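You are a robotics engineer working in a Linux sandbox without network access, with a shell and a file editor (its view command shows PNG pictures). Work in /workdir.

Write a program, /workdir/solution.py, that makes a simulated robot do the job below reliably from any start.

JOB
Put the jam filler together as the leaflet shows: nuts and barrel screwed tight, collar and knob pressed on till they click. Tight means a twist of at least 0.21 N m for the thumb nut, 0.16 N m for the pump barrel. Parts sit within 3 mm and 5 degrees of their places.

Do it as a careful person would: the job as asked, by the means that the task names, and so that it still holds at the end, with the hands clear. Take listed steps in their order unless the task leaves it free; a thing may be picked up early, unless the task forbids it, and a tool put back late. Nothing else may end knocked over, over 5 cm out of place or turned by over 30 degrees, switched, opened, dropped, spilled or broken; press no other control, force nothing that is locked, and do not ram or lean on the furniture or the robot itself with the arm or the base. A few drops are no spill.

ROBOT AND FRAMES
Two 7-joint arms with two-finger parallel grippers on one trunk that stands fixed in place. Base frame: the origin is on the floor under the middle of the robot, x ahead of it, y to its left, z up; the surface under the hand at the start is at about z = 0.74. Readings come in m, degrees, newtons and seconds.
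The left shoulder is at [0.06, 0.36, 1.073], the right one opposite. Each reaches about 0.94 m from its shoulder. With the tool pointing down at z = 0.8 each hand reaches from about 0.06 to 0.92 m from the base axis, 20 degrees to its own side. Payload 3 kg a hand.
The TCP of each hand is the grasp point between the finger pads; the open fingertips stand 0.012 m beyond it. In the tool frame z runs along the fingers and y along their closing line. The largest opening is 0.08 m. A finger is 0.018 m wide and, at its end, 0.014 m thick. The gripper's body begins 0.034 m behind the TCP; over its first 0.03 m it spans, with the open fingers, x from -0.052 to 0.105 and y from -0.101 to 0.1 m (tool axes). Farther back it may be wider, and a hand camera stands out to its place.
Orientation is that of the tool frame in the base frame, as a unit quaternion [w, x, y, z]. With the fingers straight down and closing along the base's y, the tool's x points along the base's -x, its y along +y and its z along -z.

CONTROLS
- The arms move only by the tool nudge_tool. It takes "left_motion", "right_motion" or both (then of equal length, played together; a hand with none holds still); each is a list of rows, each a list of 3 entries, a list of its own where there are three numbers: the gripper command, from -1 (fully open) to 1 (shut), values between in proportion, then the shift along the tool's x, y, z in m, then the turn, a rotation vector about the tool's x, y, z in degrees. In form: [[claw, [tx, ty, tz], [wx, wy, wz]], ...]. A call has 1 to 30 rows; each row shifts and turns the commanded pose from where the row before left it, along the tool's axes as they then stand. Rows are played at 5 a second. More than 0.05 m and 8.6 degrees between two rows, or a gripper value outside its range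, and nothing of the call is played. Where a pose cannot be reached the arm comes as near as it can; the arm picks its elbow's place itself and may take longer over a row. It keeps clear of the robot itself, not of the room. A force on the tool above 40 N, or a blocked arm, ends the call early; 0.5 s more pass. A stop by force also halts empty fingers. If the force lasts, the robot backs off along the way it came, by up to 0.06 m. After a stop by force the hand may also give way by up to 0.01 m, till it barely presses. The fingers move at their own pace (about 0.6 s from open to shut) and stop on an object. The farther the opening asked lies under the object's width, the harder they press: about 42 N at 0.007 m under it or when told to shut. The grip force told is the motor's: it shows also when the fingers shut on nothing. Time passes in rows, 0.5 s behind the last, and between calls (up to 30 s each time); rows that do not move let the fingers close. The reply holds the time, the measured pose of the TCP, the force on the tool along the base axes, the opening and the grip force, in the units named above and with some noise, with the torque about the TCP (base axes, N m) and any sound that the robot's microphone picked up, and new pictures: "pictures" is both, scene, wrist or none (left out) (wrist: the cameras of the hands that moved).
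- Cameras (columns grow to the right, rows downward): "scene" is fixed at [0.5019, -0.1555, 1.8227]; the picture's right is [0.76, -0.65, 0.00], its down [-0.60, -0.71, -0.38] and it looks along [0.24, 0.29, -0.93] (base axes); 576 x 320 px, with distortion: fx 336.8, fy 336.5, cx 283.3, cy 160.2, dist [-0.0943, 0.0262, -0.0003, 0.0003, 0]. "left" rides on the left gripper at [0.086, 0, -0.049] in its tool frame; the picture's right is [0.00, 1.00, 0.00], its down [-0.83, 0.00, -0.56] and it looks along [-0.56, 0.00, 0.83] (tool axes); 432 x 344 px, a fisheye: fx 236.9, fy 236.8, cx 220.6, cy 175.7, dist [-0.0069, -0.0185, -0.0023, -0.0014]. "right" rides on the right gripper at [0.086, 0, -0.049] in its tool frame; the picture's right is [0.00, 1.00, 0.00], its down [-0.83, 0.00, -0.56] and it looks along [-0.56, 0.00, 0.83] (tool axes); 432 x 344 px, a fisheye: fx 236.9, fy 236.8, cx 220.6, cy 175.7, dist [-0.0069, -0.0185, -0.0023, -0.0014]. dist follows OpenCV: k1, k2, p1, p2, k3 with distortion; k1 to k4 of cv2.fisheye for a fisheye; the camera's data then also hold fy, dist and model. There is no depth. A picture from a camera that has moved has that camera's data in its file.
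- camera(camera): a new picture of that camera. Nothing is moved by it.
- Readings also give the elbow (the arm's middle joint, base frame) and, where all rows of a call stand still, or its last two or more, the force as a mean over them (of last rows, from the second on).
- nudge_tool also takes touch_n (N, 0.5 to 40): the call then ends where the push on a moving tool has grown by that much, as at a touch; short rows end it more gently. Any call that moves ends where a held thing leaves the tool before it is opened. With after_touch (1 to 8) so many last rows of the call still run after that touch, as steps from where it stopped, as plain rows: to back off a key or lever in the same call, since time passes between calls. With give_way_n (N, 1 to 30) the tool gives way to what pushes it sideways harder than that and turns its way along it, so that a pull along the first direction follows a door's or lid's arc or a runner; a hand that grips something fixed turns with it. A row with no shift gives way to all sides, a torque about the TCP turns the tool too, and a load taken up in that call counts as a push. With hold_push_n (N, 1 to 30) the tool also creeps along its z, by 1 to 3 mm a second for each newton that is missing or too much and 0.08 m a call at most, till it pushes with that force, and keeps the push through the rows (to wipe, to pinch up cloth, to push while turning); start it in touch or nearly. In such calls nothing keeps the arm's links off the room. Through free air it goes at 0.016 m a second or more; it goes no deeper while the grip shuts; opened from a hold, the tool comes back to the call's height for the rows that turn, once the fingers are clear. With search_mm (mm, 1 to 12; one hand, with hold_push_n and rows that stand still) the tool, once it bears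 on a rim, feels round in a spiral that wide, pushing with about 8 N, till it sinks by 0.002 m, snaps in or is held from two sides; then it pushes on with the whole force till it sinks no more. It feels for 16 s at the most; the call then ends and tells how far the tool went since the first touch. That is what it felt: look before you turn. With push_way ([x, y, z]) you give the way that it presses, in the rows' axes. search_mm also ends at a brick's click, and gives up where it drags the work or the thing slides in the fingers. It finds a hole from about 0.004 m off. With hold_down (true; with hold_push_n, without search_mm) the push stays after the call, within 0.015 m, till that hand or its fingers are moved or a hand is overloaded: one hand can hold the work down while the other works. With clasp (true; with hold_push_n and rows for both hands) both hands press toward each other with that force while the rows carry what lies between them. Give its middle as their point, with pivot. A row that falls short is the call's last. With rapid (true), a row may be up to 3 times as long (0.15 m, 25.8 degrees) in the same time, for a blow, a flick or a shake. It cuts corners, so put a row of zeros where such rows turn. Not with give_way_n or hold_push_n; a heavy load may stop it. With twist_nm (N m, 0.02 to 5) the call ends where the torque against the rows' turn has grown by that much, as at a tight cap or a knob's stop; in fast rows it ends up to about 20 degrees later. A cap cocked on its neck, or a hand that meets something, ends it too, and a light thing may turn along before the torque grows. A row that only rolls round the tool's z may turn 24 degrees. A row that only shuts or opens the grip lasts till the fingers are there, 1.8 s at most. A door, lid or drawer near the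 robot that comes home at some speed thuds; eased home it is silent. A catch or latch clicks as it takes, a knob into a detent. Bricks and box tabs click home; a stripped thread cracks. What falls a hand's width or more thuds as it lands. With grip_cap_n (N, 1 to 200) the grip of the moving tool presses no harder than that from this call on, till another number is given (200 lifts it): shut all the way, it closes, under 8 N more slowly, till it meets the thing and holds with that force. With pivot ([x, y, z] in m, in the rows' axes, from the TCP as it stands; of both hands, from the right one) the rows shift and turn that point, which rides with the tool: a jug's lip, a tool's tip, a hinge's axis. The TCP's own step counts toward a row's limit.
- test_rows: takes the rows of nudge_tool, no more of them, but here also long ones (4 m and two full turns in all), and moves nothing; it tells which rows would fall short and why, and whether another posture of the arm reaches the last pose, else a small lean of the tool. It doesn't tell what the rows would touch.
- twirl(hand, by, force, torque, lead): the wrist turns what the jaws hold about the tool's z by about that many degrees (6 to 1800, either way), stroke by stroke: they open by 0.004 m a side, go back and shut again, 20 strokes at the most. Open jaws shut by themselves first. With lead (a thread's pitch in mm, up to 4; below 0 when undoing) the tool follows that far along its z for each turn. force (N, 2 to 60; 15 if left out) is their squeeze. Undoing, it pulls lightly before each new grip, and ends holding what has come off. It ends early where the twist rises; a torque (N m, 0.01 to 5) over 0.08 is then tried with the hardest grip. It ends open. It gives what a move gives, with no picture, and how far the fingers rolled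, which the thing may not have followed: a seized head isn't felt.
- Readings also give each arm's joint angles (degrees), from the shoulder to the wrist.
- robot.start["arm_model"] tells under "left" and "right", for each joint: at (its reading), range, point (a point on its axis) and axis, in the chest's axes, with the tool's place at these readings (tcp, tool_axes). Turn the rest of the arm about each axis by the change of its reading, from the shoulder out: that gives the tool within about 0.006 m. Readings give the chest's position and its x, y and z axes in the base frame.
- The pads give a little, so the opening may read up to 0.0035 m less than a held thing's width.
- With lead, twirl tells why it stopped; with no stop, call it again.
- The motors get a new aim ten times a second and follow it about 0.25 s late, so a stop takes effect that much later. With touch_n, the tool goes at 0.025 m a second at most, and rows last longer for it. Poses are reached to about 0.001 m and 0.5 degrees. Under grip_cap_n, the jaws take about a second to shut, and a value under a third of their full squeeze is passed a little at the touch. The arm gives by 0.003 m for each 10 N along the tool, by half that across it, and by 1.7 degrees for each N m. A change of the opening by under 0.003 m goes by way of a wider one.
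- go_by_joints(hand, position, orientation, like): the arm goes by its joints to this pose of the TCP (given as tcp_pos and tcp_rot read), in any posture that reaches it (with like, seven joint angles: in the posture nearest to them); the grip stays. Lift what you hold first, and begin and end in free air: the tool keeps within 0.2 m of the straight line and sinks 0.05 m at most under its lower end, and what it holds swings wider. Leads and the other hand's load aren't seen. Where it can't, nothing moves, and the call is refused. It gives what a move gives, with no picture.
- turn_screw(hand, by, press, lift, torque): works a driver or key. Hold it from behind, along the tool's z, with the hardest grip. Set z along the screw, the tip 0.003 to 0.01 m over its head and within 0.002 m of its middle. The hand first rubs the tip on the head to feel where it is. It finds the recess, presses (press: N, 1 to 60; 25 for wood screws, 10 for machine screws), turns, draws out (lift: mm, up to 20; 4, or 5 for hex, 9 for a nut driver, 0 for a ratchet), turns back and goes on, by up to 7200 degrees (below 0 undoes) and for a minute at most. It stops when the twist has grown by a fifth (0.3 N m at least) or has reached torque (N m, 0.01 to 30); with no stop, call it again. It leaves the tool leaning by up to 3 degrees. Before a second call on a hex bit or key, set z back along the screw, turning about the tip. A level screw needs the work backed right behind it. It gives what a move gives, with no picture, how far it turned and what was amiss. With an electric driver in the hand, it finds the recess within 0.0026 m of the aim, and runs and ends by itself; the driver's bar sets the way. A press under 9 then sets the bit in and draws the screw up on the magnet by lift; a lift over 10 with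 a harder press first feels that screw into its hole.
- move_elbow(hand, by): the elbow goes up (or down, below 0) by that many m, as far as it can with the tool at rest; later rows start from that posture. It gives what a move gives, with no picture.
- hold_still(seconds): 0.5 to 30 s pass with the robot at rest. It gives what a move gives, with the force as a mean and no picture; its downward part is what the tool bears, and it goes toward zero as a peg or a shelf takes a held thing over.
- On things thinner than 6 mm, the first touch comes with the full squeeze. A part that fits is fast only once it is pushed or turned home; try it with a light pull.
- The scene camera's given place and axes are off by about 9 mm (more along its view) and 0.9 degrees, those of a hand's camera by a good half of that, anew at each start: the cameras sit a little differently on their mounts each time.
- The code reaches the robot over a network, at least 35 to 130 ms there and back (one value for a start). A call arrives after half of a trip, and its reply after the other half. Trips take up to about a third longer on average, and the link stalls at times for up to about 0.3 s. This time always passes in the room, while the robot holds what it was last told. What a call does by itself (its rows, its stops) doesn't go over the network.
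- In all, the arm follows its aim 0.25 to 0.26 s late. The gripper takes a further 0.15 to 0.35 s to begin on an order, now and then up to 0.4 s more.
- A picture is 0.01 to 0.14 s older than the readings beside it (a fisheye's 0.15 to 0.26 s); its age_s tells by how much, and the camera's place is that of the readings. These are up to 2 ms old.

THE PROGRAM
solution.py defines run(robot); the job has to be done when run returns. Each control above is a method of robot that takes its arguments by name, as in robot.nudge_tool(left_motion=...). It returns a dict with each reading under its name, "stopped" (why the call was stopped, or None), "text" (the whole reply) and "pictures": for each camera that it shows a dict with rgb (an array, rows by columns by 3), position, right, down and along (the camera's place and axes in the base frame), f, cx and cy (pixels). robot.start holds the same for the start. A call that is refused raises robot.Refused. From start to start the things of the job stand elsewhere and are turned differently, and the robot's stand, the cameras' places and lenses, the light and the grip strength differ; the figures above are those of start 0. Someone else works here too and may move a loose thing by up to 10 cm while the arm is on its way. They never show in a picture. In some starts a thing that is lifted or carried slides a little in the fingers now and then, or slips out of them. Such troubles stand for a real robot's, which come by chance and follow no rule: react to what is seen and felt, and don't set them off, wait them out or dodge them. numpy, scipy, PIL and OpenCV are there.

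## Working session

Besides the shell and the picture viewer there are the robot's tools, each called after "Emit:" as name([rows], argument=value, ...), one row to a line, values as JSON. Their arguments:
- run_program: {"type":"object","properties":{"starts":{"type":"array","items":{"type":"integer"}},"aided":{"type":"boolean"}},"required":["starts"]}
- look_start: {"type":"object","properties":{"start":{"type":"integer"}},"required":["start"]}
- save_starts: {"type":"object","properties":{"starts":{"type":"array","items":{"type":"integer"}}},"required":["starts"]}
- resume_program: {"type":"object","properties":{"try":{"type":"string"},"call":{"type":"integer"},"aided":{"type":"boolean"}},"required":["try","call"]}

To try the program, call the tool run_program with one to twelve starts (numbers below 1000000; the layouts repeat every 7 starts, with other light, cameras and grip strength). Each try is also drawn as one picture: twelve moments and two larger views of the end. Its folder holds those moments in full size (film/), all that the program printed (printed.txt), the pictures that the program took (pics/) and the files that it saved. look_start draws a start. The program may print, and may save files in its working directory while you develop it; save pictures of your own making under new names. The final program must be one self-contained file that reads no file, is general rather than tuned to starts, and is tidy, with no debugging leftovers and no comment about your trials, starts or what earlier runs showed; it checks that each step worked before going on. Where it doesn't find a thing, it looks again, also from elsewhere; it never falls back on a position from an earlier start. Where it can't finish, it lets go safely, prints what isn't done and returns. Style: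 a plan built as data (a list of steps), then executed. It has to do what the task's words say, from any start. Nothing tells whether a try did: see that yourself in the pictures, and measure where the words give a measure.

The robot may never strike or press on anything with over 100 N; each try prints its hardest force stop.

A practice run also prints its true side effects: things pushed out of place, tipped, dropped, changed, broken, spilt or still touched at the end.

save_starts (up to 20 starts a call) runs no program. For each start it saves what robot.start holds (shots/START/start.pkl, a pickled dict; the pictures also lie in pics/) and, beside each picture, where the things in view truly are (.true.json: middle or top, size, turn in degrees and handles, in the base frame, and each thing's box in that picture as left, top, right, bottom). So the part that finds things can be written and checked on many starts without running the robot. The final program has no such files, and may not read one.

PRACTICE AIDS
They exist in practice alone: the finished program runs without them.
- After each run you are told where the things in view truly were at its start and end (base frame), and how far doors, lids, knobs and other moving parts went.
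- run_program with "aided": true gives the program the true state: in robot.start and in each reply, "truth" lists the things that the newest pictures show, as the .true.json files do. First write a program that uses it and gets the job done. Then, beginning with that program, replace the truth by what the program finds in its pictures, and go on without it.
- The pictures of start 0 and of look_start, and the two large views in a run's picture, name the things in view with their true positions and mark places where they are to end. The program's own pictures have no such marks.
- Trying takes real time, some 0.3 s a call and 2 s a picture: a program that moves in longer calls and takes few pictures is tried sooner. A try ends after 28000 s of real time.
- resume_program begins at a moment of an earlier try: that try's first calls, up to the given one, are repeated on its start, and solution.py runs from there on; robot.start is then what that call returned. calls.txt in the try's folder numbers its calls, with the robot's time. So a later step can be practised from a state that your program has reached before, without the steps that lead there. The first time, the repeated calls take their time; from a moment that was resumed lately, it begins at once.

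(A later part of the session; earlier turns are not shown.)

```bash
cd /workdir; for s in 75 79 80 81 84; do echo "== $s"; G='LOCATED|SETBACK|DROPPED|stopover|shove|turn over|relay|roll|40 N stopped' W=190 ./lg 028 $s | head -24; done; for s in 75 78 81 84; do echo "== board $s"; ./lg 028 $s '=====.9' | sed '/=====.11/q' | cut -c1-170 | head -14; done
```

```text
== 75
 145.3 SETBACK the right nut is not where it was
 207.9 LOCATED right nut q 0.98 pic 19 [594.3 263.8 739.9] yaw -106.6 d err [ 0.3 -0.2 0.3] tyaw -80.0 ttilt 0
 335.2 SETBACK the left nut has slipped out of the fingers
 337.5 DROPPED left nut [0.7259 0.4996 0.7981]
 397.3 LOCATED left nut q 0.89 pic 41 [735.9 460.9 754.3] yaw 49.2 lean [117.6 136.3] d err [-0.1 -0.1 -0.1] tyaw 35.0 ttilt 180
 474.1 stopover left nut 0 False -inf
 474.1 turn over left nut left 2 48.82 0
 676.5 #306 l twirl {by: 1440, force: 15, torque: 0.28, lead: 1.25} [667.8 253. 828.7] y174.0 t0.7 F 0.6 0.6 -0.3 M 0.0 0.0 -0.01 w 41.9 0.0 J -126 -44 133 110 45 45 -204 fingers rolled: 990
 740.1 #307 l twirl {by: 1440, force: 15, torque: 0.28, lead: 1.25} [667. 253.2 825. ] y173.6 t0.6 F 0.6 0.4 0.1 M 0.03 0.02 0.02 w 41.9 0.1 J -124 -46 132 110 48 46 -206 fingers rolled: 900
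 791.4 #308 l twirl {by: 1440, force: 15, torque: 0.28, lead: 1.25} [666.5 253. 825.4] y-117.9 t0.1 F -0.1 -1.2 0.5 M 0.0 0.0 0.03 w 41.6 0.1 J -118 -53 123 108 57 53 -142 fingers rolled: 46
 922.4 #350 l twirl {by: 1440, force: 15, torque: 0.28, lead: 1.25} [735. 104.6 830.9] y158.7 t0.4 F 0.6 -0.9 -0.5 M 0.03 0.03 -0.01 w 42.6 0.0 J -124 -61 131 81 50 60 -204 fingers rolled: 9
 985.9 #351 l twirl {by: 1440, force: 15, torque: 0.28, lead: 1.25} [735. 105. 828.4] y158.0 t0.9 F 0.1 0.1 -0.7 M -0.01 0.03 0.01 w 42.6 0.1 J -124 -62 131 81 51 60 -206 fingers rolled: 900
1022.3 #352 l twirl {by: 1440, force: 15, torque: 0.28, lead: 1.25} [734.8 104.5 827.1] y-51.3 t0.8 F 0.2 0.6 0.2 M -0.01 0.04 0.0 w 42.4 0.1 J -118 -71 117 80 66 69 -60 fingers rolled: 200.
1273.3 #459 l twirl {by: 1440, force: 15, torque: 0.21, lead: 1.5} [715.2 145.5 857.6] y-131.3 t0.6 F -0.5 -0.1 0.1 M 0.0 -0.02 0.0 w 42.9 0.0 J -118 -59 123 90 54 62 -141 fingers rolled: 93
== 79
 392.5 #185 l twirl {by: 1440, force: 15, torque: 0.28, lead: 1.25} [663.1 251.6 831.6] y121.4 t0.7 F 0.0 0.2 -0.2 M -0.02 0.03 0.01 w 43.4 0.0 J -32 42 44 110 -42 45 -202 fingers rolled: 10
 458.6 #186 l twirl {by: 1440, force: 15, torque: 0.28, lead: 1.25} [662.9 251.2 829.1] y130.5 t1.0 F -0.2 0.3 0.3 M -0.02 0.0 -0.01 w 43.0 0.1 J -30 41 42 111 -41 43 -193 fingers rolled: 89
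 497.6 #187 l twirl {by: 1440, force: 15, torque: 0.28, lead: 1.25} [662.9 251.9 829.8] y-166.7 t0.9 F 0.3 -0.1 0.1 M -0.01 -0.06 0.0 w 41.7 0.2 J -21 36 32 112 -30 39 -137 fingers rolled: 2
 510.6 SETBACK the right nut is not where it was
 567.4 LOCATED right nut q 0.98 pic 42 [687.3 335.5 739.8] yaw -89.0 d err [ 0.3 -0.5 0.1] tyaw -109.0 ttilt 0
 690.8 #251 l twirl {by: 1440, force: 15, torque: 0.28, lead: 1.25} [728.6 101.9 830.3] y127.3 t0.8 F 0.9 0.4 0.2 M -0.01 0.02 0.01 w 41.7 0.1 J -9 55 40 84 -40 55 -191 fingers rolled: 1020.
 755.5 #252 l twirl {by: 1440, force: 15, torque: 0.28, lead: 1.25} [728.8 101.8 827.3] y125.5 t0.8 F -0.4 0.2 0.1 M 0.01 -0.01 0.01 w 41.7 0.2 J -9 56 39 84 -39 54 -193 fingers rolled: 900.
 792.5 #253 l twirl {by: 1440, force: 15, torque: 0.28, lead: 1.25} [728.5 102.1 827.3] y-75.5 t1.0 F 0.8 -0.6 -0.4 M 0.03 0.04 -0.06 w 41.4 0.0 J 10 48 13 85 -12 48 -48 fingers rolled: 195.
1046.0 #365 l twirl {by: 1440, force: 15, torque: 0.21, lead: 1.5} [709.5 148.7 857. ] y125.5 t0.3 F 0.7 -0.7 -0.1 M 0.02 0.02 0.01 w 43.3 0.1 J -17 48 42 94 -38 54 -195 fingers rolled: 1020
1071.4 #366 l twirl {by: 1440, force: 15, torque: 0.21, lead: 1.5} [712.3 149.2 857.4] y-96.6 t0.2 F -0.3 0.2 0.6 M 0.02 0.02 0.0 w 42.7 0.0 J 2 40 18 94 -16 48 -69 fingers rolled: 36.0 stro
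== 80
 370.6 #178 l twirl {by: 1440, force: 15, torque: 0.28, lead: 1.25} [677.9 271.1 829.4] y131.7 t0.5 F -0.3 0.3 0.0 M 0.02 0.04 -0.03 w 42.3 0.0 J -31 43 42 108 -40 46 -195 fingers rolled: 10
 434.6 #179 l twirl {by: 1440, force: 15, torque: 0.28, lead: 1.25} [677.7 271. 827.2] y131.3 t0.8 F -0.2 -0.2 0.1 M 0.01 0.0 0.01 w 42.3 0.0 J -30 42 41 108 -41 44 -195 fingers rolled: 900.
 460.7 #180 l twirl {by: 1440, force: 15, torque: 0.28, lead: 1.25} [678. 271. 827.] y-150.2 t0.5 F -0.7 -0.3 -0.5 M 0.01 0.03 0.01 w 42.3 0.1 J -19 37 28 110 -27 40 -124 fingers rolled: 135
 487.8 SETBACK the left hand did not arrive (stopped in row 9 (left hand): the held thing left the tool
 489.9 DROPPED right nut [0.7269 0.4705 0.7725]
 547.0 LOCATED right nut q 0.97 pic 45 [727.1 543.1 739.9] yaw 61.8 d err [-0.9 0.1 0.2] tyaw -26.0 ttilt 0
 666.0 #254 l twirl {by: 1440, force: 15, torque: 0.28, lead: 1.25} [740.9 119. 830.3] y127.2 t0.8 F 0.0 1.4 -0.4 M 0.01 -0.01 0.01 w 41.7 0.1 J -9 55 38 82 -38 55 -194 fingers rolled: 1020.
 730.1 #255 l twirl {by: 1440, force: 15, torque: 0.28, lead: 1.25} [740.3 119.5 827.6] y127.5 t0.9 F -0.1 0.2 -0.4 M -0.04 -0.01 0.01 w 41.7 0.1 J -10 56 39 82 -38 55 -194 fingers rolled: 9
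 755.4 #256 l twirl {by: 1440, force: 15, torque: 0.28, lead: 1.25} [741.2 119.5 826.9] y-166.2 t0.6 F 0.4 0.3 -0.3 M -0.01 0.01 -0.01 w 41.7 0.0 J -2 52 28 82 -27 52 -133 fingers rolled: 13
 984.4 #355 l twirl {by: 1440, force: 15, torque: 0.21, lead: 1.5} [723.4 160.8 858.6] y-153.5 t0.6 F -0.5 0.6 0.6 M 0.03 -0.02 -0.01 w 43.1 0.0 J -8 45 30 91 -26 52 -122 fingers rolled: 971
1164.6 SETBACK the cage does not go in
== 81
 345.1 #150 l twirl {by: 1440, force: 15, torque: 0.28, lead: 1.25} [679. 260. 830.5] y125.0 t0.4 F -0.1 -0.3 -0.2 M -0.02 0.0 -0.01 w 42.1 0.1 J -30 43 42 107 -39 46 -202 fingers rolled: 10
 408.4 #151 l twirl {by: 1440, force: 15, torque: 0.28, lead: 1.25} [678.7 259.9 829.1] y134.5 t0.8 F -0.5 0.5 0.2 M 0.01 0.01 0.0 w 42.0 0.1 J -29 42 41 107 -39 46 -192 fingers rolled: 890.
 484.7 #152 l twirl {by: 1440, force: 15, torque: 0.28, lead: 1.25} [678.8 261.1 833.3] y-95.9 t1.1 F -0.4 -0.4 0.2 M 0.01 -0.01 -0.01 w 41.9 0.0 J -8 34 18 109 -18 40 -75 fingers rolled: 83
 570.3 #164 l twirl {by: 1440, force: 15, torque: 0.26, lead: 1.25} [678.4 263.3 828.5] y-8.1 t0.3 F 0.2 0.0 -0.2 M 0.0 -0.01 0.03 w 43.1 0.0 J 6 33 3 110 -3 37 3 fingers rolled: 595.0 strok
 613.6 #165 l twirl {by: 1440, force: 15, torque: 0.26, lead: 1.25} [677.2 264.5 831.2] y-8.1 t0.1 F 0.3 0.0 -0.3 M 0.02 -0.01 -0.01 w 42.4 0.1 J 6 33 3 110 -3 37 2 fingers rolled: 354.0 str
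 624.8 SETBACK the right nut is not where it was
 676.8 LOCATED right nut q 0.94 pic 41 [598.8 372.5 739.9] yaw -87.5 d err [-0.2 0.5 0.3] tyaw -92.0 ttilt 0
 790.9 #228 l twirl {by: 1440, force: 15, torque: 0.28, lead: 1.25} [721.8 106.3 829.1] y125.2 t0.4 F -0.3 0.0 0.5 M 0.01 0.01 0.02 w 42.2 0.2 J -9 54 39 85 -39 55 -193 fingers rolled: 1030.
 853.8 #229 l twirl {by: 1440, force: 15, torque: 0.28, lead: 1.25} [721.5 105.8 827.4] y124.3 t0.6 F -0.5 0.2 0.4 M 0.01 0.01 0.01 w 43.1 0.0 J -9 54 39 85 -40 54 -194 fingers rolled: 900.0
 890.2 #230 l twirl {by: 1440, force: 15, torque: 0.28, lead: 1.25} [720.9 105.8 827.1] y-124.5 t0.6 F -0.3 1.0 -0.1 M 0.01 -0.02 0.0 w 41.7 0.1 J 4 48 21 87 -21 49 -92 fingers rolled: 246.0
1131.6 #332 l twirl {by: 1440, force: 15, torque: 0.21, lead: 1.5} [707.4 150. 858.8] y-146.3 t0.6 F 0.4 -0.5 0.6 M -0.01 -0.02 0.05 w 43.8 0.0 J -6 42 29 96 -26 49 -113 fingers rolled: 982.
== 84
 458.4 #241 l twirl {by: 1440, force: 15, torque: 0.28, lead: 1.25} [673.8 253.6 829.5] y133.5 t0.3 F 0.0 0.2 0.1 M -0.03 -0.01 -0.03 w 42.8 0.1 J -30 42 42 109 -40 44 -192 fingers rolled: 1
 522.2 #242 l twirl {by: 1440, force: 15, torque: 0.28, lead: 1.25} [673.1 253.7 827.3] y133.1 t0.2 F 0.1 0.8 0.4 M -0.03 0.02 0.01 w 42.1 0.1 J -30 43 42 108 -40 45 -192 fingers rolled: 900
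 584.5 #243 l twirl {by: 1440, force: 15, torque: 0.28, lead: 1.25} [672.1 255.5 829.2] y10.1 t0.1 F 0.5 0.9 -0.3 M -0.01 0.03 0.02 w 42.3 0.0 J 10 32 -1 111 1 37 19 fingers rolled: 483.0 st
 698.4 #283 l twirl {by: 1440, force: 15, torque: 0.28, lead: 1.25} [738.6 105.2 830.4] y128.6 t0.7 F 0.1 0.5 0.0 M -0.03 0.02 0.01 w 41.9 0.2 J -7 56 38 80 -38 56 -192 fingers rolled: 1020.
 761.9 #284 l twirl {by: 1440, force: 15, torque: 0.28, lead: 1.25} [738. 105.4 828.5] y128.2 t0.9 F -0.2 0.0 0.0 M -0.01 0.04 -0.02 w 41.9 0.1 J -7 56 37 81 -38 55 -192 fingers rolled: 900.
 811.7 #285 l twirl {by: 1440, force: 15, torque: 0.28, lead: 1.25} [738. 105.3 830.1] y-108.2 t0.6 F -0.3 0.8 -0.1 M 0.03 0.01 0.0 w 41.4 0.0 J 7 50 18 82 -18 51 -78 fingers rolled: 415.0 s
 959.0 SETBACK the right hand did not arrive (stopped in row 21 (right hand): the held thing left the tool
 962.3 DROPPED barrel [0.7698 0.0501 0.8433]
1194.6 LOCATED barrel q 0.79 pic 94 [766.4 -2.9 756.6] yaw -106.2 lean [-24.8 -85.5] d err [ 0.4 -0.5 -0.8] tyaw -106.0 ttilt 90
1194.6 stopover barrel 0 False -inf
1194.6 stopover barrel 90 False -inf
1194.6 stopover barrel 0 False -inf
1194.6 stopover barrel 90 False -inf
1194.6 shove barrel right [-0.0483 -0.0129 0. ] 0
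1304.6 LOCATED barrel q 0.78 pic 101 [728.6 -11.6 756.5] yaw -107.3 lean [-26.6 -85.3] d err [ 0.8 -0.5 -1.1] tyaw -107.0 ttilt 90
1304.6 stopover barrel 0 False -inf
1304.6 stopover barrel 90 False -inf
1304.6 stopover barrel 0 False -inf
1304.6 stopover barrel 90 False -inf
1304.6 shove barrel left [-0.0483 0.0129 0. ] 0
1408.1 LOCATED barrel q 0.79 pic 108 [685.9 0.8 756.1] yaw -107.2 lean [-26.4 -85.4] d err [ 0. -0.1 -0.5] tyaw -107.0 ttilt 90
1408.1 stopover barrel 0 False -inf
1408.1 stopover barrel 90 False -inf
1408.1 stopover barrel 0 False -inf
== board 75
1276.9 ===== 9 draw the piston within reach
1278.7 choose board right 0 44.213 46 10
1294.0 hidden board 103
1305.9 ===== 10 piston into the barrel
1307.4 choose piston right 0 43.908 -5 30
1328.5 held piston q 0.83 pic 108 [716.4 146.7 889. ] yaw -95.7 lean [ 0.2 -0.7] d [ 1. 0.6 -0.1] err [0.7 0.5 0. ] tyaw -95.0 ttilt 0
1345.8 #502 r 26 {touch_n: 4} [716.2 145.4 894.2] y39.2 t29.4 F -0.4 -1.1 0.5 M -0.05 -0.01 -0.02 w 7.5 33.6 J 27 52 13 77 -18 23 8 TOUCH25
1345.8 felt True [-0.629 1.1435 0.1975]
1349.6 sound piston q 0.95 pic 109 [715.8 145.6 794.6] yaw -65.6 lean [-0. -0.1] d [-0. -0. 0.9] err [0.7 0.7 0.6] tyaw -95.0 ttilt 0
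1349.6 TRUE piston [0.715, 0.145, 0.85] -95.0 0 [0.794, 0.906] [36.8 -0.2 70. ]
1349.6 short [np.float64(0.90)]
1349.6 ===== 11 collar pressed onto the barrel
== board 78
1000.2 ===== 9 draw the piston within reach
1001.8 choose board right 0 49.301 23 0
1017.1 hidden board 76
1028.0 ===== 10 piston into the barrel
1029.4 choose piston right 0 47.827 4 10
1047.8 held piston q 0.87 pic 81 [709.1 146.2 888.2] yaw -60.0 lean [ 0.2 -0.3] d [ 0.7 0.2 -0.1] err [-0.1 0. 0.2] tyaw -62.0 ttilt 0
1060.9 #402 r 26 {touch_n: 4} [710.2 148. 913.9] y46.3 t9.4 F -0.8 -1.7 -0.4 M -0.1 0.06 0.01 w 7.1 43.8 J 23 65 32 48 -30 64 1 TOUCH11
1060.9 felt True [-1.4424 1.1321 18.8654]
1079.6 #403 r 5 {hp: 8, search_mm: 3} [711.2 146.2 894.6] y46.6 t10.8 F 0.7 4.5 6.1 M 0.31 -0.07 -0.03 w 7.5 42.8 J 22 64 30 52 -28 59 0 went: [0.0007, -0.0021, -0.0008]
1079.6 searched [-1.2606 3.4308 -0.3996]
1084.8 sound piston q 0.97 pic 82 [709.1 146.9 792.8] yaw -73.7 lean [-0.2 -0.3] d [-0. 0. -0.9] err [ 0.8 0.1 -1.2] tyaw -50.0 ttilt 0
1084.8 TRUE piston [0.708, 0.147, 0.85] -50.0 0 [0.794, 0.906] [35.7 -0.5 70. ]
1084.8 short [np.float64(-0.87)]
1084.8 ===== 11 collar pressed onto the barrel
== board 81
1135.5 ===== 9 draw the piston within reach
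1137.3 choose board right 0 49.424 19 0
1153.5 hidden board 78
1163.9 ===== 10 piston into the barrel
1165.5 choose piston right 0 45.885 1 20
1186.0 held piston q 0.90 pic 83 [710.1 150.9 887.6] yaw -59.9 lean [-0.1 -0.5] d [1.2 0.8 0.1] err [ 0.6 1. -0.4] tyaw -60.0 ttilt 0
1202.7 #373 r 26 {touch_n: 4} [708.3 149.8 894.5] y45.5 t19.7 F -0.4 0.8 -0.4 M 0.0 0.01 -0.01 w 7.4 29.6 J 15 60 36 67 -37 44 8 TOUCH25
1202.7 felt True [-0.155 0.7924 0.2177]
1206.6 sound piston q 0.96 pic 84 [709.1 151. 793.6] yaw -74.4 lean [ 0. -0.2] d [-0. -0. -0.1] err [ 0.9 0.9 -0.4] tyaw -59.0 ttilt 0
1206.6 TRUE piston [0.708, 0.15, 0.85] -59.0 0 [0.794, 0.906] [36.5 -0.2 70. ]
1206.6 short [np.float64(-0.14)]
1206.6 ===== 11 collar pressed onto the barrel
== board 84
1776.0 ===== 9 draw the piston within reach
1777.7 choose board right 0 49.354 21 0
1789.7 confirm board q 0.72 pic 136 [ 809.6 -161.7 740. ] yaw -88.6 d [0.6 1.1 0. ] err [ 1.6 -0.7 -0.5] tyaw -89.0 ttilt 0
1794.8 hidden board 137
1804.9 ===== 10 piston into the barrel
1806.3 choose piston right 0 45.92 3 20
1820.8 #623 r 30 [ 778.3 -128.4 882.8] y13.0 t18.2 F 0.7 -0.5 -0.7 M 0.07 -0.02 0.06 w 0.2 25.1 J -125 -54 134 88 53 41 -24 stops so far: 1, the hardest at 40 N stopped i
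1820.8 SETBACK the right hand did not arrive (stopped in row 9 (right hand): the held thing left the tool
1820.8 ===== 10 piston into the barrel
1824.1 DROPPED piston [ 0.7779 -0.1266 0.8377]
1839.7 LOST piston 141 [ 0.7779 -0.1266 0.74 ] [([0.834, -0.08, 0.802], -88.0, 0)]
1839.7 confirm ball q 0.57 pic 142 [ 726.1 -248.8 750. ] yaw -88.5 d [-2.4 0.5 0. ] err [-1.9 -0.8 0. ] tyaw -89.0 ttilt 3
1876.4 CLOSE piston 144 [ 0.8336 -0.0803 0.8019] 0.917
1876.4 LOCATED piston q 0.92 pic 141 [834.1 -80.5 745.6] yaw 89.4 d err [ 0.1 -0.5 -0.4] tyaw -88.0 ttilt 0
```

View /workdir/runs/028_start84/film.png

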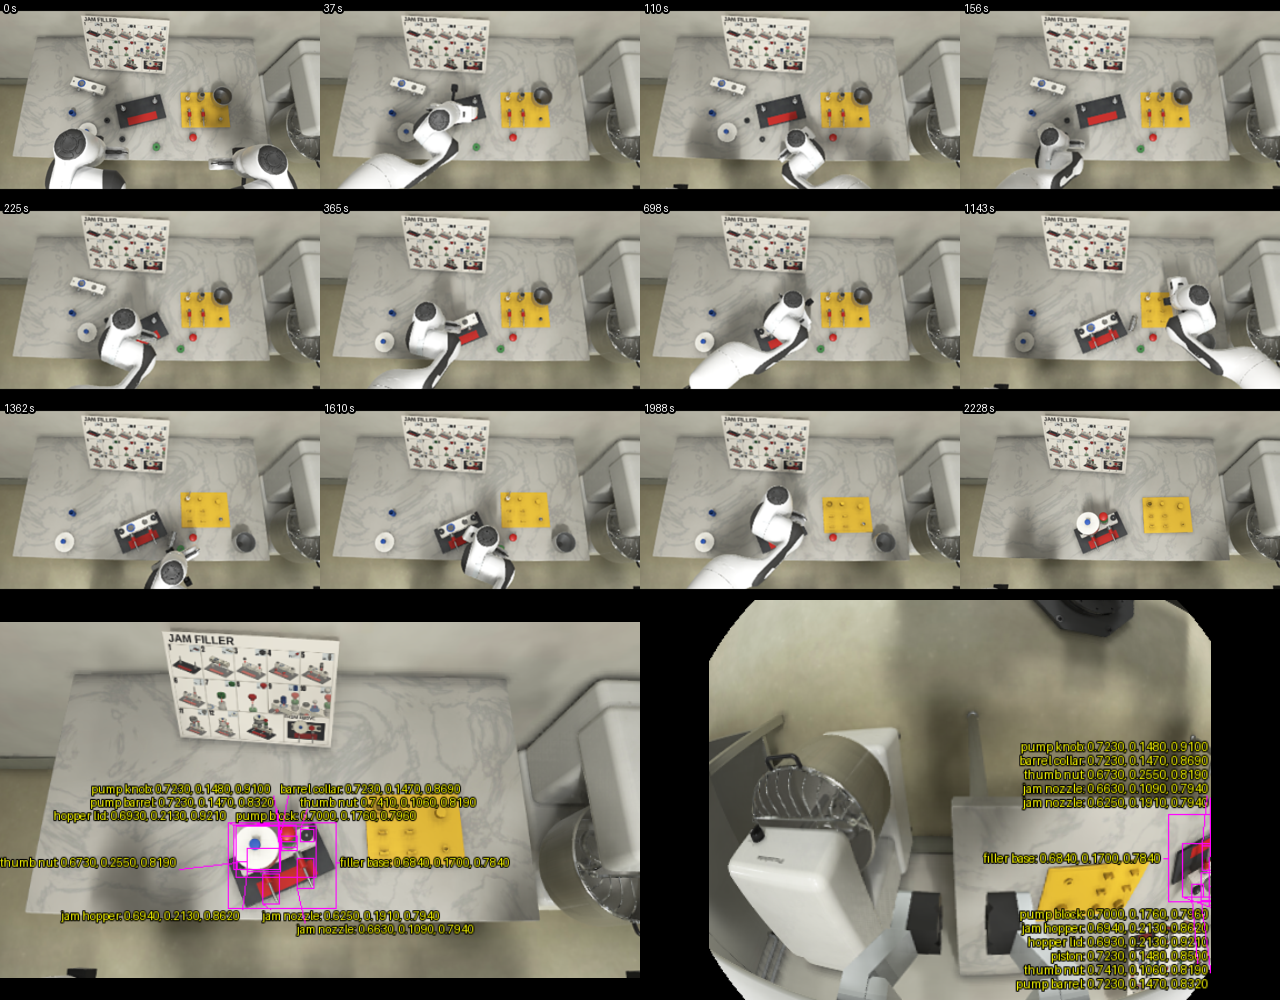

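```bash
cd /workdir && wc -l src/* && cat build.py && grep -n "contorted\|troubles" src/*.py src/* 2>/dev/null | sort -u | head -20
```

```text
   373 src/a_geometry.py
   303 src/b_vision.py
   174 src/c_motion.py
   259 src/d_search.py
   604 src/e_handling.py
   557 src/f_job.py
    98 src/z_dev.py
  2368 total
"""build.py final | dev [--state file] [--last n] [--exp file]"""
import sys,glob,argparse
a=argparse.ArgumentParser(); a.add_argument('mode'); a.add_argument('--state'); a.add_argument('--last',type=int,default=99); a.add_argument('--exp'); a.add_argument('--skip',default=''); a=a.parse_args()
src=''.join(open(f).read() for f in sorted(glob.glob('/workdir/src/[a-y]_*.py')))
if a.mode=='final':
    src='\n'.join(l for l in src.split('\n') if not l.rstrip().endswith('#DEV'))
else:
    src+=open('/workdir/src/z_dev.py').read()
    st=open(a.state).read() if a.state else 'None'
    src+=f"\nSTATE = {st}\nLAST = {a.last}\nSKIP = [{a.skip}]\n"
    if a.state: print('resume at call',eval(st)['calls'])
    if a.exp: src+=open(a.exp).read()
compile(src,'solution.py','exec'); open('/workdir/solution.py','w').write(src)
src/c_motion.py:54:    def contorted(self):
src/e_handling.py:129:        if arm.contorted:
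src/e_handling.py:134:        if arm.contorted:
src/f_job.py:522:def leave(worker, troubles):
src/f_job.py:529:        except troubles as trouble:
src/f_job.py:535:    worker, troubles = Worker(robot), (Setback, robot.Refused)
src/f_job.py:551:        except troubles as trouble:
src/f_job.py:556:    leave(worker, troubles)
```

```bash
cd /workdir && cat src/f_job*
```

```text
# ---------------------------------------------------------------- getting ready

STUDS = [(82 * side, 25, 66) for side in SIDES]
SOCKET_GRIPS = [Grip((45 * side, -39, 16), 19.6, 8, (90,), tuple(range(0, 181, 10))) for side in SIDES]
CRADLE_GRIPS = [Grip((u, -67, 20), 21, 9, (90, 270), (-20, -10, 0, 10, 20)) for u in (-85, -15)]
FOOTPRINT = Shape(box(None, (-120, 120), (-65, 65), (0, 60)), box(None, (-55, 55), (-95, 0), (0, 60)))
CALIBRATION_VIEWS = ((0.23, 0, 0), (0.2, 75, 10), (0.16, -40, 15), (0.2, -95, 10), (0.2, -170, 25))


def calibrate_on_base(worker, arm):
    """Learns how a hand's camera sits from views of the base; returns the pictures."""
    scene, base = worker.scene, worker.scene["base"]
    pictures = [worker.view(arm, base.middle, *view) for view in CALIBRATION_VIEWS]
    before = arm.mount
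    quality = calibrate(arm, base, pictures, scene.screens(base))
    trace("calibrated", arm.side, quality, arm.mount[:3, 3] / MM, turn_of(arm.mount))  #DEV
    if quality < 0.75:
        arm.mount = before
        raise Setback("the views of the base do not agree")
    return pictures


def survey(worker):
    """Finds the base, calibrates the left camera on it and finds everything else."""
    scene, arm = worker.scene, worker.left
    ahead = [np.array([arm.shoulder[0] + 0.74, y, TABLE]) for y in (0.45, -0.1, 0.17)]
    for viewpoint in VIEWPOINTS:
        pictures = [worker.view(arm, target, 0.36, *viewpoint) for target in ahead]
        if any(scene.find(scene["base"], [picture]) for picture in pictures[::-1]):
            break
    else:
        raise Setback("the base is not to be seen")
    pictures += calibrate_on_base(worker, arm)
    scene.find_front(pictures)
    trace("front", scene.front)  #DEV
    for name in LOOSE[1:]:
        if not scene.find(scene[name], pictures):
            scene[name].last_pose = scene["base"].pose
            worker.locate(scene[name])
        if name == "board":
            scene.stock_board(pictures[1:3])


def calibrate_right(worker):
    worker.check(worker.scene["base"], worker.view(worker.left, worker.scene["base"].middle, 0.24))
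    calibrate_on_base(worker, worker.right)


def work_place(scene):
    """Where the base is to stand: near the front, between both arms' reach and clear of the board."""
    board = apply(scene["board"].pose, scene["board"].shape.skin)
    pose = frame((scene.front + 0.13, 0.17, TABLE), turn(-70 * UP))
    while clearance(scene["base"].shape, pose, board, 0.04) < 0.03:
        pose = shifted(pose, (0, 0.005, 0))
    return pose


def reserve(worker, pose, *clouds):
    """Keeps things from being put down round a base at this pose, or in these clouds."""
    worker.reserved = np.vstack([sweep(FOOTPRINT, [pose, pose @ frame((0, -0.03, 0))]), *clouds])


def towed(pose, stud, by):
    """The poses that the base passes through when a stud is drawn along and its other end trails."""
    stud = np.array([*stud[:2], 0]) * MM
    tail = -stud * 1.3
    poses = [pose]
    for _ in range(12):
        front, rear = apply(poses[-1], [stud, tail])
        poses.append(spun(shifted(poses[-1], by / 12), wrap(bearing(front + by / 12 - rear) - bearing(front - rear)),
                          front + by / 12))
    return poses


def draw_base_in(worker):
    """Draws the base, by one stud and then the other, to where a hand can stand upright over it."""
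    scene, base = worker.scene, worker.scene["base"]
    goal = work_place(scene)
    studs = np.array(STUDS) * MM
    heavy = np.vstack([apply(scene[name].pose, scene[name].shape.skin) for name in ("board", "block")])

    reserve(worker, goal, sweep(base.shape, [base.pose]), sweep(scene["block"].shape, block_way(worker)))
    worker.clear_away(sweep(FOOTPRINT, [goal]), margin=0.022)

    def off(pose):
        return np.linalg.norm(apply(pose, studs) - apply(goal, studs), axis=1)

    def cost(path):
        cramped = 0.012 - min(clearance(base.shape, pose, heavy) for pose in path[1:])
        in_way = [thing for thing in scene.small()
                  if clearance(thing.shape, thing.pose, sweep(base.shape, path[::3])) < 0.012]
        return off(path[-1]).sum() + 20 * max(0.0, cramped) + 0.05 * len(in_way)

    for _ in range(7):
        if off(base.pose).max() < 0.015:
            return
        pulls = [(stud, share * (apply(goal, at) - apply(base.pose, at)) + (0, aside, 0))
                 for stud, at in zip(STUDS, studs) for share in (1, 0.5) for aside in (0, 0.015, 0.03)]
        stud, by = min(pulls, key=lambda pull: cost(towed(base.pose, *pull)))
        path = towed(base.pose, stud, by)
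        trace("tow", stud, by, path[-1][:2, 3], bearing(path[-1][:3, 0]))  #DEV
        worker.clear_away(sweep(base.shape, path))
        across = bearing(by) - bearing(base.pose[:3, 0]) + 90
        grips = [Grip(stud, 8, 12, tuple(across + end + side * askew for end in (0, 180) for side in SIDES),
                      (-30, -20, -10, 0, 10, 20, 30)) for askew in (0, 20, 40, 60)]
        worker.drag(base, grips, slid(base.pose, by), path[-1])
    raise Setback("the base does not come to its place")


def draw_board_in(worker):
    """Draws the board a little nearer, by an empty cradle, if the piston on it is out of reach."""
    scene, arm = worker.scene, worker.right
    board, piston, before = scene["board"], scene["piston"], scene["board"].pose
    if not scene.racked(piston, piston.pose, before) or worker.ways(piston, piston.pose, GRIPS["piston"], scene.small()):
        return
    path = slid(before, -0.032 * heading(arm.facing(piston.place)))
    worker.clear_away(sweep(board.shape, path[-1:]), scene["hopper"], 5 * MM)
    worker.drag(board, CRADLE_GRIPS, path, path[-1])
    board.pose = max((board.pose, spun(board.pose, 180)), key=lambda pose: pose[:3, 0] @ before[:3, 0])
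    for thing in scene.known():
        if scene.racked(thing, thing.pose, before):
            thing.pose = board.pose @ RACK[thing.name]


def block_way(worker):
    """The poses that the block passes on its way to where the left hand can lift it upright."""
    block, arm = worker.scene["block"], worker.left
    middle = apply(block.pose, (0, 0, 0.016))
    short = 0.012 - arm.slack(frame(middle + 4 * MM * UP, FINGERS_DOWN))
    return slid(block.pose, -heading(arm.facing(middle)) * (short + 5 * MM if short > 4 * MM else 0))


def draw_block_in(worker, path):
    """Draws the block within reach by one of its sockets."""
    block, shoulder = worker.scene["block"], worker.left.shoulder
    grips = sorted(SOCKET_GRIPS, key=lambda grip: length(apply(block.pose, np.multiply(grip.point, MM)) - shoulder))
    if not worker.holds(block, block.pose, path[-1], grips, worker.scene.small()):
        return worker.shove(block)
    clear_for_block(worker, path)
    worker.drag(block, grips, path, path[-1])


def clear_for_block(worker, path):
    swept = sweep(worker.scene["block"].shape, path[::3] + path[-1:])
    reserve(worker, worker.scene["base"].pose, swept)
    worker.clear_away(swept, margin=0.008)


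def rolled(shape, pose):
    """The poses of a thing that is tipped about a lower edge, along its x, until it is nearly on its next side."""
    corners, axis = apply(pose, shape.corners), unit(pose[:3, 0] * (1, 1, 0))
    lower = corners[corners[:, 2] < corners[:, 2].min() + 3 * MM]
    edge = lower[(lower @ cross(axis, UP)).argmax()]
    return [spun(pose, angle, edge, axis) for angle in range(0, 81, 4)]


def block_roll(pose):
    """How far the block is rolled: 0 on its foot, 180 on its top, 270 on its back."""
    return 0 if tilt_of(pose) < 45 else 180 if tilt_of(pose) > 135 else 270


def block_path(scene, pose):
    """The room that the block needs on the counter: where it lies, and for a roll unless it is upright."""
    return rolled(scene["block"].shape, pose) if block_roll(pose) else [pose]


def block_ease(worker, pose):
    """How well the block can go on from a pose: to its seat if it is upright, else by a roll."""
    scene, block = worker.scene, worker.scene["block"]
    grips, goal = GRIPS["block"], BLOCK.pose(scene)
    if block_roll(pose):
        path = block_path(scene, pose)
        grips, goal = SOCKET_GRIPS, path[-1]
        if lowest(block.shape, pose) > TABLE + 3 * MM or not block_fits(worker, path[::5], 4 * MM):
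            return NEVER
    return max([ease for ease, _ in worker.holds(block, pose, goal, grips, scene.small()).values()], default=NEVER)


def block_fits(worker, poses, margin):
    scene, block = worker.scene, worker.scene["block"]
    fixed = scene.cloud(block, *scene.small())
    return all(worker.on_counter(block.shape, pose) and clearance(block.shape, pose, fixed) > margin for pose in poses)


def after_roll(block, pose):
    middle = apply(rolled(block.shape, pose)[-1], block.shape.middle)
    return rested(block.shape, ground(middle), bearing(pose[:3, 0]), (block_roll(pose) + 90) % 360)


def relay_block(worker):
    """Lays the block, the same way up, beside the base where it can go on and little has to be cleared."""
    scene, block = worker.scene, worker.scene["block"]
    roll, options = block_roll(block.pose), []
    for x, y, yaw in product(range(-20, 160, 40), range(160, 480, 45), range(0, 360, 30)):
        pose = rested(block.shape, scene["base"].place + (x * MM, y * MM, 0), yaw, roll)
        path = block_path(scene, pose)[::10]
        if block_fits(worker, path, 0.015):
            swept = sweep(block.shape, path)
            in_way = [thing for thing in scene.small() if clearance(thing.shape, thing.pose, swept) < 0.015]
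            trouble = sum(worker.tried[thing] * 10 + 300 * thing.shape.radius for thing in in_way)
            options.append((block_ease(worker, pose) - trouble, pose, in_way))
    options = [(merit - 8 * (roll and block_ease(worker, after_roll(block, pose)) == NEVER), pose, in_way)
               for merit, pose, in_way in sorted(options, key=first, reverse=True)[:40] if merit > NEVER]
    for _, pose, in_way in sorted(options, key=first, reverse=True):
        if worker.holds(block, block.pose, pose, GRIPS["block"], scene.small()):
            trace("relay", _, show(pose))  #DEV
            worker.tried.update(in_way)
            clear_for_block(worker, block_path(scene, pose))
            return worker.put_down(block, pose)
    worker.shove(block)


def ready_block(worker):
    """Gets the block within reach and upright; if it has tumbled it is rolled by a socket, a side at a time."""
    scene, block = worker.scene, worker.scene["block"]
    for _ in range(10):
        way_in = block_way(worker)
        if apart(way_in[0], way_in[-1]) > MM:
            draw_block_in(worker, way_in)
        elif block_ease(worker, block.pose) == NEVER:
            relay_block(worker)
        elif block_roll(block.pose):
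            path = block_path(scene, block.pose)
            trace("roll", show(block.pose))  #DEV
            clear_for_block(worker, path)
            worker.drag(block, SOCKET_GRIPS, path, after_roll(block, block.pose))
        else:
            return reserve(worker, scene["base"].pose)
    raise Setback("the block cannot be got ready for lifting")


# ---------------------------------------------------------------- the leaflet's steps

@dataclass(frozen=True)
class Seat:
    """Where a part belongs on another and how it gets there, in millimetres along its own axis.

    It meets the other part when it is travel short of its place, and is let go rest short of it.
    """
    part: str
    on: str
    place: tuple
    travel: float
    rest: float = 0
    lying: bool = False
    snaps: bool = False
    sunk: bool = False

    def pose(self, scene, short=0.0):
        axes = FORWARDS if self.lying else np.eye(3)
        return scene[self.on].pose @ frame(np.array(self.place) * MM, axes) @ frame(short * MM * UP)

    def settled(self, scene):
        """The part's pose once it is let go: one that lies in its socket sags a little."""
        return spun(self.pose(scene), 2.5 * self.lying, axis=scene[self.on].pose[:3, 0])

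    def short(self, scene):
        """How far the part is believed to be from its place."""
        return apply(inverse(self.pose(scene)), scene[self.part].place)[2] / MM

    def fill(self, scene, short):
        """Notes that the part is in this seat."""
        part = scene[self.part]
        part.carrier, part.fitted = scene[self.on], True
        part.pose = self.pose(scene, short)


class Fitting:
    """A part in a hand on its way into its seat."""

    def __init__(self, worker, seat):
        self.worker, self.scene, self.seat = worker, worker.scene, seat
        self.part = self.scene[seat.part]
        self.arm, tool = worker.fetch(self.part, seat.pose(self.scene, seat.rest), 0 if self.part.fitted else 3)
        self.spin = inverse(seat.pose(self.scene, seat.rest)) @ tool @ self.part.offset
        self.arm.heard.clear()

    def tool(self, short):
        """The tool pose that has the part so many millimetres short of its place."""
        return self.seat.pose(self.scene, short) @ self.spin @ inverse(self.part.offset)

    @property
    def done(self):
        if self.seat.snaps:
            return [sound for sound in self.arm.heard if sound in ("snap", "pop")][-1:] == ["snap"]
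        return self.seat.short(self.scene) < self.seat.rest + 1.8

    def present(self):
        """Holds the part before its seat, with a fresh look at both."""
        early, late = self.worker.deliver(self.arm, self.tool(self.seat.travel + 20))
        if self.seat is not BLOCK:
            self.worker.check(self.scene["base"], early, late)
        self.arm.move(self.arm.within_reach(self.tool(self.seat.travel + 12), MM), 0.01)
        self.arm.settle(self.tool(self.seat.travel + 3), 0.8 * MM, 3)

    def insert(self):
        """Feels the part in, searching round where it catches; draws it back if it will not go."""
        arm, seat = self.arm, self.seat
        way = -seat.pose(self.scene)[:3, 2]
        touched = arm.feel(self.tool(seat.rest - 5), 4)
        trace("felt", touched, apply(inverse(seat.pose(self.scene)), self.part.place) / MM)  #DEV
        for _ in range(2):
            self.worker.keep_hold(arm)
            if self.done or not touched:
                break
            if seat.snaps and seat.short(self.scene) < 3.5:
                arm.push(way, 18, 12)
            else:
                arm.push(way, 8, search_mm=3)
            trace("searched", apply(inverse(seat.pose(self.scene)), self.part.place) / MM)  #DEV
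        self.worker.keep_hold(arm)
        if not (touched and self.done):
            arm.move(shifted(arm.pose, way * MM * (seat.short(self.scene) - seat.travel - 12)), 4 * MM)
            raise Setback(f"the {self.part.name} does not go in")

    def finish(self):
        self.worker.let_go(self.arm)
        self.seat.fill(self.scene, self.seat.rest)
        self.scene.touched()


def measure(worker, seat, expected, picture):
    """How far a picture shows a part to be short of its place; None if it is not in its seat."""
    scene = worker.scene
    if not scene.confirm(scene["base"], picture):
        return None
    if seat.sunk:
        mouth = apply(seat.pose(scene), rings([(2, 16), (4, 16)]) * MM)
        trace("mouth", np.median(picture.colours(picture.project(mouth)[None])[..., 0]))  #DEV
        return 0.0 if np.median(picture.colours(picture.project(mouth)[None])[..., 0]) > 0.17 else None
    pose, quality = scene.sound(scene[seat.part], seat.settled(scene), expected, seat.travel, picture)
    tell(picture.arm, scene[seat.part].kind)  #DEV
    return apply(inverse(seat.settled(scene)), pose[:3, 3])[2] / MM if quality >= SEEN else None


def seat_views(worker, seat):
    """Pictures of a seat from one side after another."""
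    target = apply(seat.pose(worker.scene), worker.scene[seat.part].shape.middle)
    return (worker.view(worker.left, target, 0.2, *viewpoint) for viewpoint in VIEWPOINTS)


def inspect(worker, seat, short, pictures):
    """Checks that a part is in its seat and no more than so far short; in doubt it looks from other sides."""
    part, measured = worker.scene[seat.part], []
    for picture in chain(pictures, seat_views(worker, seat)):
        measured += [found for found in [measure(worker, seat, short, picture)] if found is not None]
        trace("short", measured)  #DEV
        if measured and measured[-1] < short + 2.5:
            return seat.fill(worker.scene, short)
    if len(measured) < 2:
        part.lose()
        raise Setback(f"the {part.name} is not in its seat")
    seat.fill(worker.scene, np.median(measured))
    part.finished = False
    raise Setback(f"the {part.name} is {np.median(measured):.0f} mm short of its place")


def put_in(worker, seat):
    """Puts a part in its seat, or pushes it on if it is part of the way in."""
    begun = worker.scene[seat.part].fitted
    if begun and not seat.snaps and seat.short(worker.scene) < seat.rest + 2.5:
        return
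    fitting = Fitting(worker, seat)
    if not begun:
        fitting.present()
    fitting.insert()
    fitting.finish()
    inspect(worker, seat, seat.rest, [fitting.arm.look()])


def mount_block(worker, seat):
    """Looks at the base first, for the block will hide it, and lifts the block over it only from close by."""
    block, base = worker.scene["block"], worker.scene["base"]
    if block.carrier is None:
        ready_block(worker)
        worker.check(base, worker.view(worker.left, base.middle, 0.2))
        arm, tool = worker.fetch(block, seat.pose(worker.scene))
        beside = shifted(tool, base.pose[:3, :3] @ (0, 0.1, -0.018))
        worker.travel(arm, worker.with_room(arm, arm.within_reach(beside, 8 * MM)))
    put_in(worker, seat)


def drop_in(worker, seat):
    """Lets a part go just over the mouth of its seat, and looks whether it shows in there."""
    if not worker.scene[seat.part].fitted:
        fitting = Fitting(worker, seat)
        fitting.present()
        fitting.arm.feel(fitting.tool(seat.rest), 2)
        trace("felt", apply(inverse(seat.pose(worker.scene)), fitting.part.place) / MM)  #DEV
        worker.keep_hold(fitting.arm)
        fitting.finish()
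    inspect(worker, seat, 0, [])


def screw_in(worker, seat, twist, pitch):
    """Starts a part on its thread and turns it until it takes well over the twist that counts as tight."""
    put_in(worker, seat)
    scene, part = worker.scene, worker.scene[seat.part]
    for margin in (1.33, 1.25, 1.15, 1.15):
        choice = worker.make_way(part, part.pose, [replace(GRIPS[part.kind][0], pitches=(0,))])
        if choice is None:
            raise Setback(f"no hand can stand over the {part.name}")
        arm, grip, hold = choice
        worker.seize(arm, part, grip, hold)
        if seat.short(scene) > seat.rest - 2:
            arm.roll(90, 8, hold_push_n=4)
        for _ in range(3):
            arm.call("twirl", hand=arm.side, by=1440, force=15, torque=margin * twist, lead=pitch)
            if arm.stopped or arm.pose[2, 3] < (seat.pose(scene, -2) @ hold)[2, 3]:
                break
        tight = "torque asked" in (arm.stopped or "")
        worker.let_go(arm)
        seat.fill(scene, 0)
        scene.touched()
        inspect(worker, seat, 0, [arm.look()])
        if tight:
            return
    raise Setback(f"the {part.name} does not get tight")


def review(worker):
    """Looks the finished filler over; a part that has come out of place has its step done again."""
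    picture = worker.view(worker.left, worker.scene["block"].middle + 0.03 * UP, 0.3, 0, 25)
    for seat in (LEFT_NOZZLE, RIGHT_NOZZLE, KNOB, HOPPER, LID):
        inspect(worker, seat, 0, [picture])


# ---------------------------------------------------------------- the plan

@dataclass(frozen=True)
class Step:
    title: str
    action: object
    seat: Seat = None
    details: tuple = ()

    def carry_out(self, worker):
        if self.seat is None:
            return self.action(worker)
        self.action(worker, self.seat, *self.details)
        worker.scene[self.seat.part].finished = True


BLOCK = Seat("block", "base", (0, 25, 39.5), 50)
LEFT_NUT = Seat("left nut", "block", (-82, 0, 31.8), 18, rest=8.5)
RIGHT_NUT = Seat("right nut", "block", (82, 0, 31.8), 18, rest=8.5)
LEFT_NOZZLE = Seat("left nozzle", "block", (-45, -24.5, 15.8), 18, lying=True)
RIGHT_NOZZLE = Seat("right nozzle", "block", (45, -24.5, 15.8), 18, lying=True)
BARREL = Seat("barrel", "block", (36, 0, 14.2), 18, rest=5)
PISTON = Seat("piston", "barrel", (0, 0, 0), 75)
COLLAR = Seat("collar", "barrel", (0, 0, 67), 45, snaps=True)
KNOB = Seat("knob", "piston", (0, 0, 100.3), 12, snaps=True)
CAGE = Seat("cage", "block", (-36, 0, 14.2), 18)
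BALL = Seat("ball", "cage", (0, 0, 20.3), 20, rest=20, sunk=True)
HOPPER = Seat("hopper", "block", (-36, 0, 31.8), 19)
LID = Seat("lid", "hopper", (0, 0, 92.2), 8)
NUT_THREAD, BARREL_THREAD = (0.21, 1.25), (0.16, 1.5)

PLAN = [
    Step("find the parts", survey),
    Step("calibrate the right camera", calibrate_right),
    Step("draw the base within reach", draw_base_in),
    Step("block onto the studs", mount_block, BLOCK),
    Step("left thumb nut screwed tight", screw_in, LEFT_NUT, NUT_THREAD),
    Step("right thumb nut screwed tight", screw_in, RIGHT_NUT, NUT_THREAD),
    Step("left nozzle into its socket", put_in, LEFT_NOZZLE),
    Step("right nozzle into its socket", put_in, RIGHT_NOZZLE),
    Step("pump barrel screwed tight", screw_in, BARREL, BARREL_THREAD),
    Step("draw the piston within reach", draw_board_in),
    Step("piston into the barrel", put_in, PISTON),
    Step("collar pressed onto the barrel", put_in, COLLAR),
    Step("knob pressed onto the rod", put_in, KNOB),
    Step("valve cage into the blue ring", put_in, CAGE),
    Step("valve ball into the cage", drop_in, BALL),
    Step("hopper over the cage", put_in, HOPPER),
    Step("lid onto the hopper", put_in, LID),
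    Step("look the filler over", review),
]
SEATS = {step.seat.part: step.seat for step in PLAN if step.seat}
ATTEMPTS = 8


def free_hands(worker):
    """Notes what has slipped out of the fingers, and takes empty hands off whatever they are at."""
    for arm in worker.arms:
        arm.pause()
        if arm.load and not arm.holding:
            trace("DROPPED", arm.load.name, arm.load.middle)  #DEV
            arm.load.lose()
            arm.load = None
        if arm.load is None and apart(arm.pose, arm.rest) > 0.03:
            worker.let_go(arm)


def fell_in(worker, thing):
    """Whether a thing that was lost at its seat has landed in it."""
    scene, seat = worker.scene, SEATS.get(thing.name)
    if seat is None or not scene[seat.on].known or length((thing.last_pose - seat.pose(scene))[:2, 3]) > 0.03:
        return False
    found = [measure(worker, seat, seat.rest, picture) for picture in seat_views(worker, seat)]
    found = [short for short in found if short is not None]
    if len(found) > 1:
        seat.fill(scene, np.median(found))
    return thing.known


def recover(worker, failures):
    """Gets ready for another try: finds what is lost, and after repeated failures gives up the hold."""
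    free_hands(worker)
    things = worker.scene.things.values()
    for _ in things:
        lost = next((thing for thing in things if thing.lost), None)
        if lost and not fell_in(worker, lost):
            worker.locate(lost)
    for arm in worker.arms:
        if arm.load and failures % 2 == 0 and arm.load is not worker.scene["ball"]:
            worker.set_aside(arm)


def leave(worker, troubles):
    """Puts down what a hand still holds, and takes both hands clear of the counter."""
    for arm, action in product(worker.arms, (worker.set_aside, worker.withdraw)):
        try:
            free_hands(worker)
            if action == worker.withdraw or arm.load:
                action(arm)
        except troubles as trouble:
            print(f"leaving: {trouble}")


def run(robot):
    robot = Logged(robot)  #DEV
    worker, troubles = Worker(robot), (Setback, robot.Refused)
    done, failures, shaken = set(), Counter(), False
    prepare(worker, done)  #DEV

    def due():
        return [step for step in PLAN if not (worker.scene[step.seat.part].finished if step.seat else step in done)]

    while due() and failures[due()[0]] < ATTEMPTS:
        step = due()[0]
        begin(worker, PLAN.index(step), step.title)  #DEV
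        try:
            if shaken:
                recover(worker, failures[step])
            shaken = False
            step.carry_out(worker)
            done.add(step)
        except troubles as trouble:
            trace("SETBACK", trouble)  #DEV
            print(f"{step.title}: {trouble}")
            failures[step] += 1
            shaken = True
    leave(worker, troubles)
    print("not done: " + "; ".join(step.title for step in due()) if due() else "the jam filler is put together")
```

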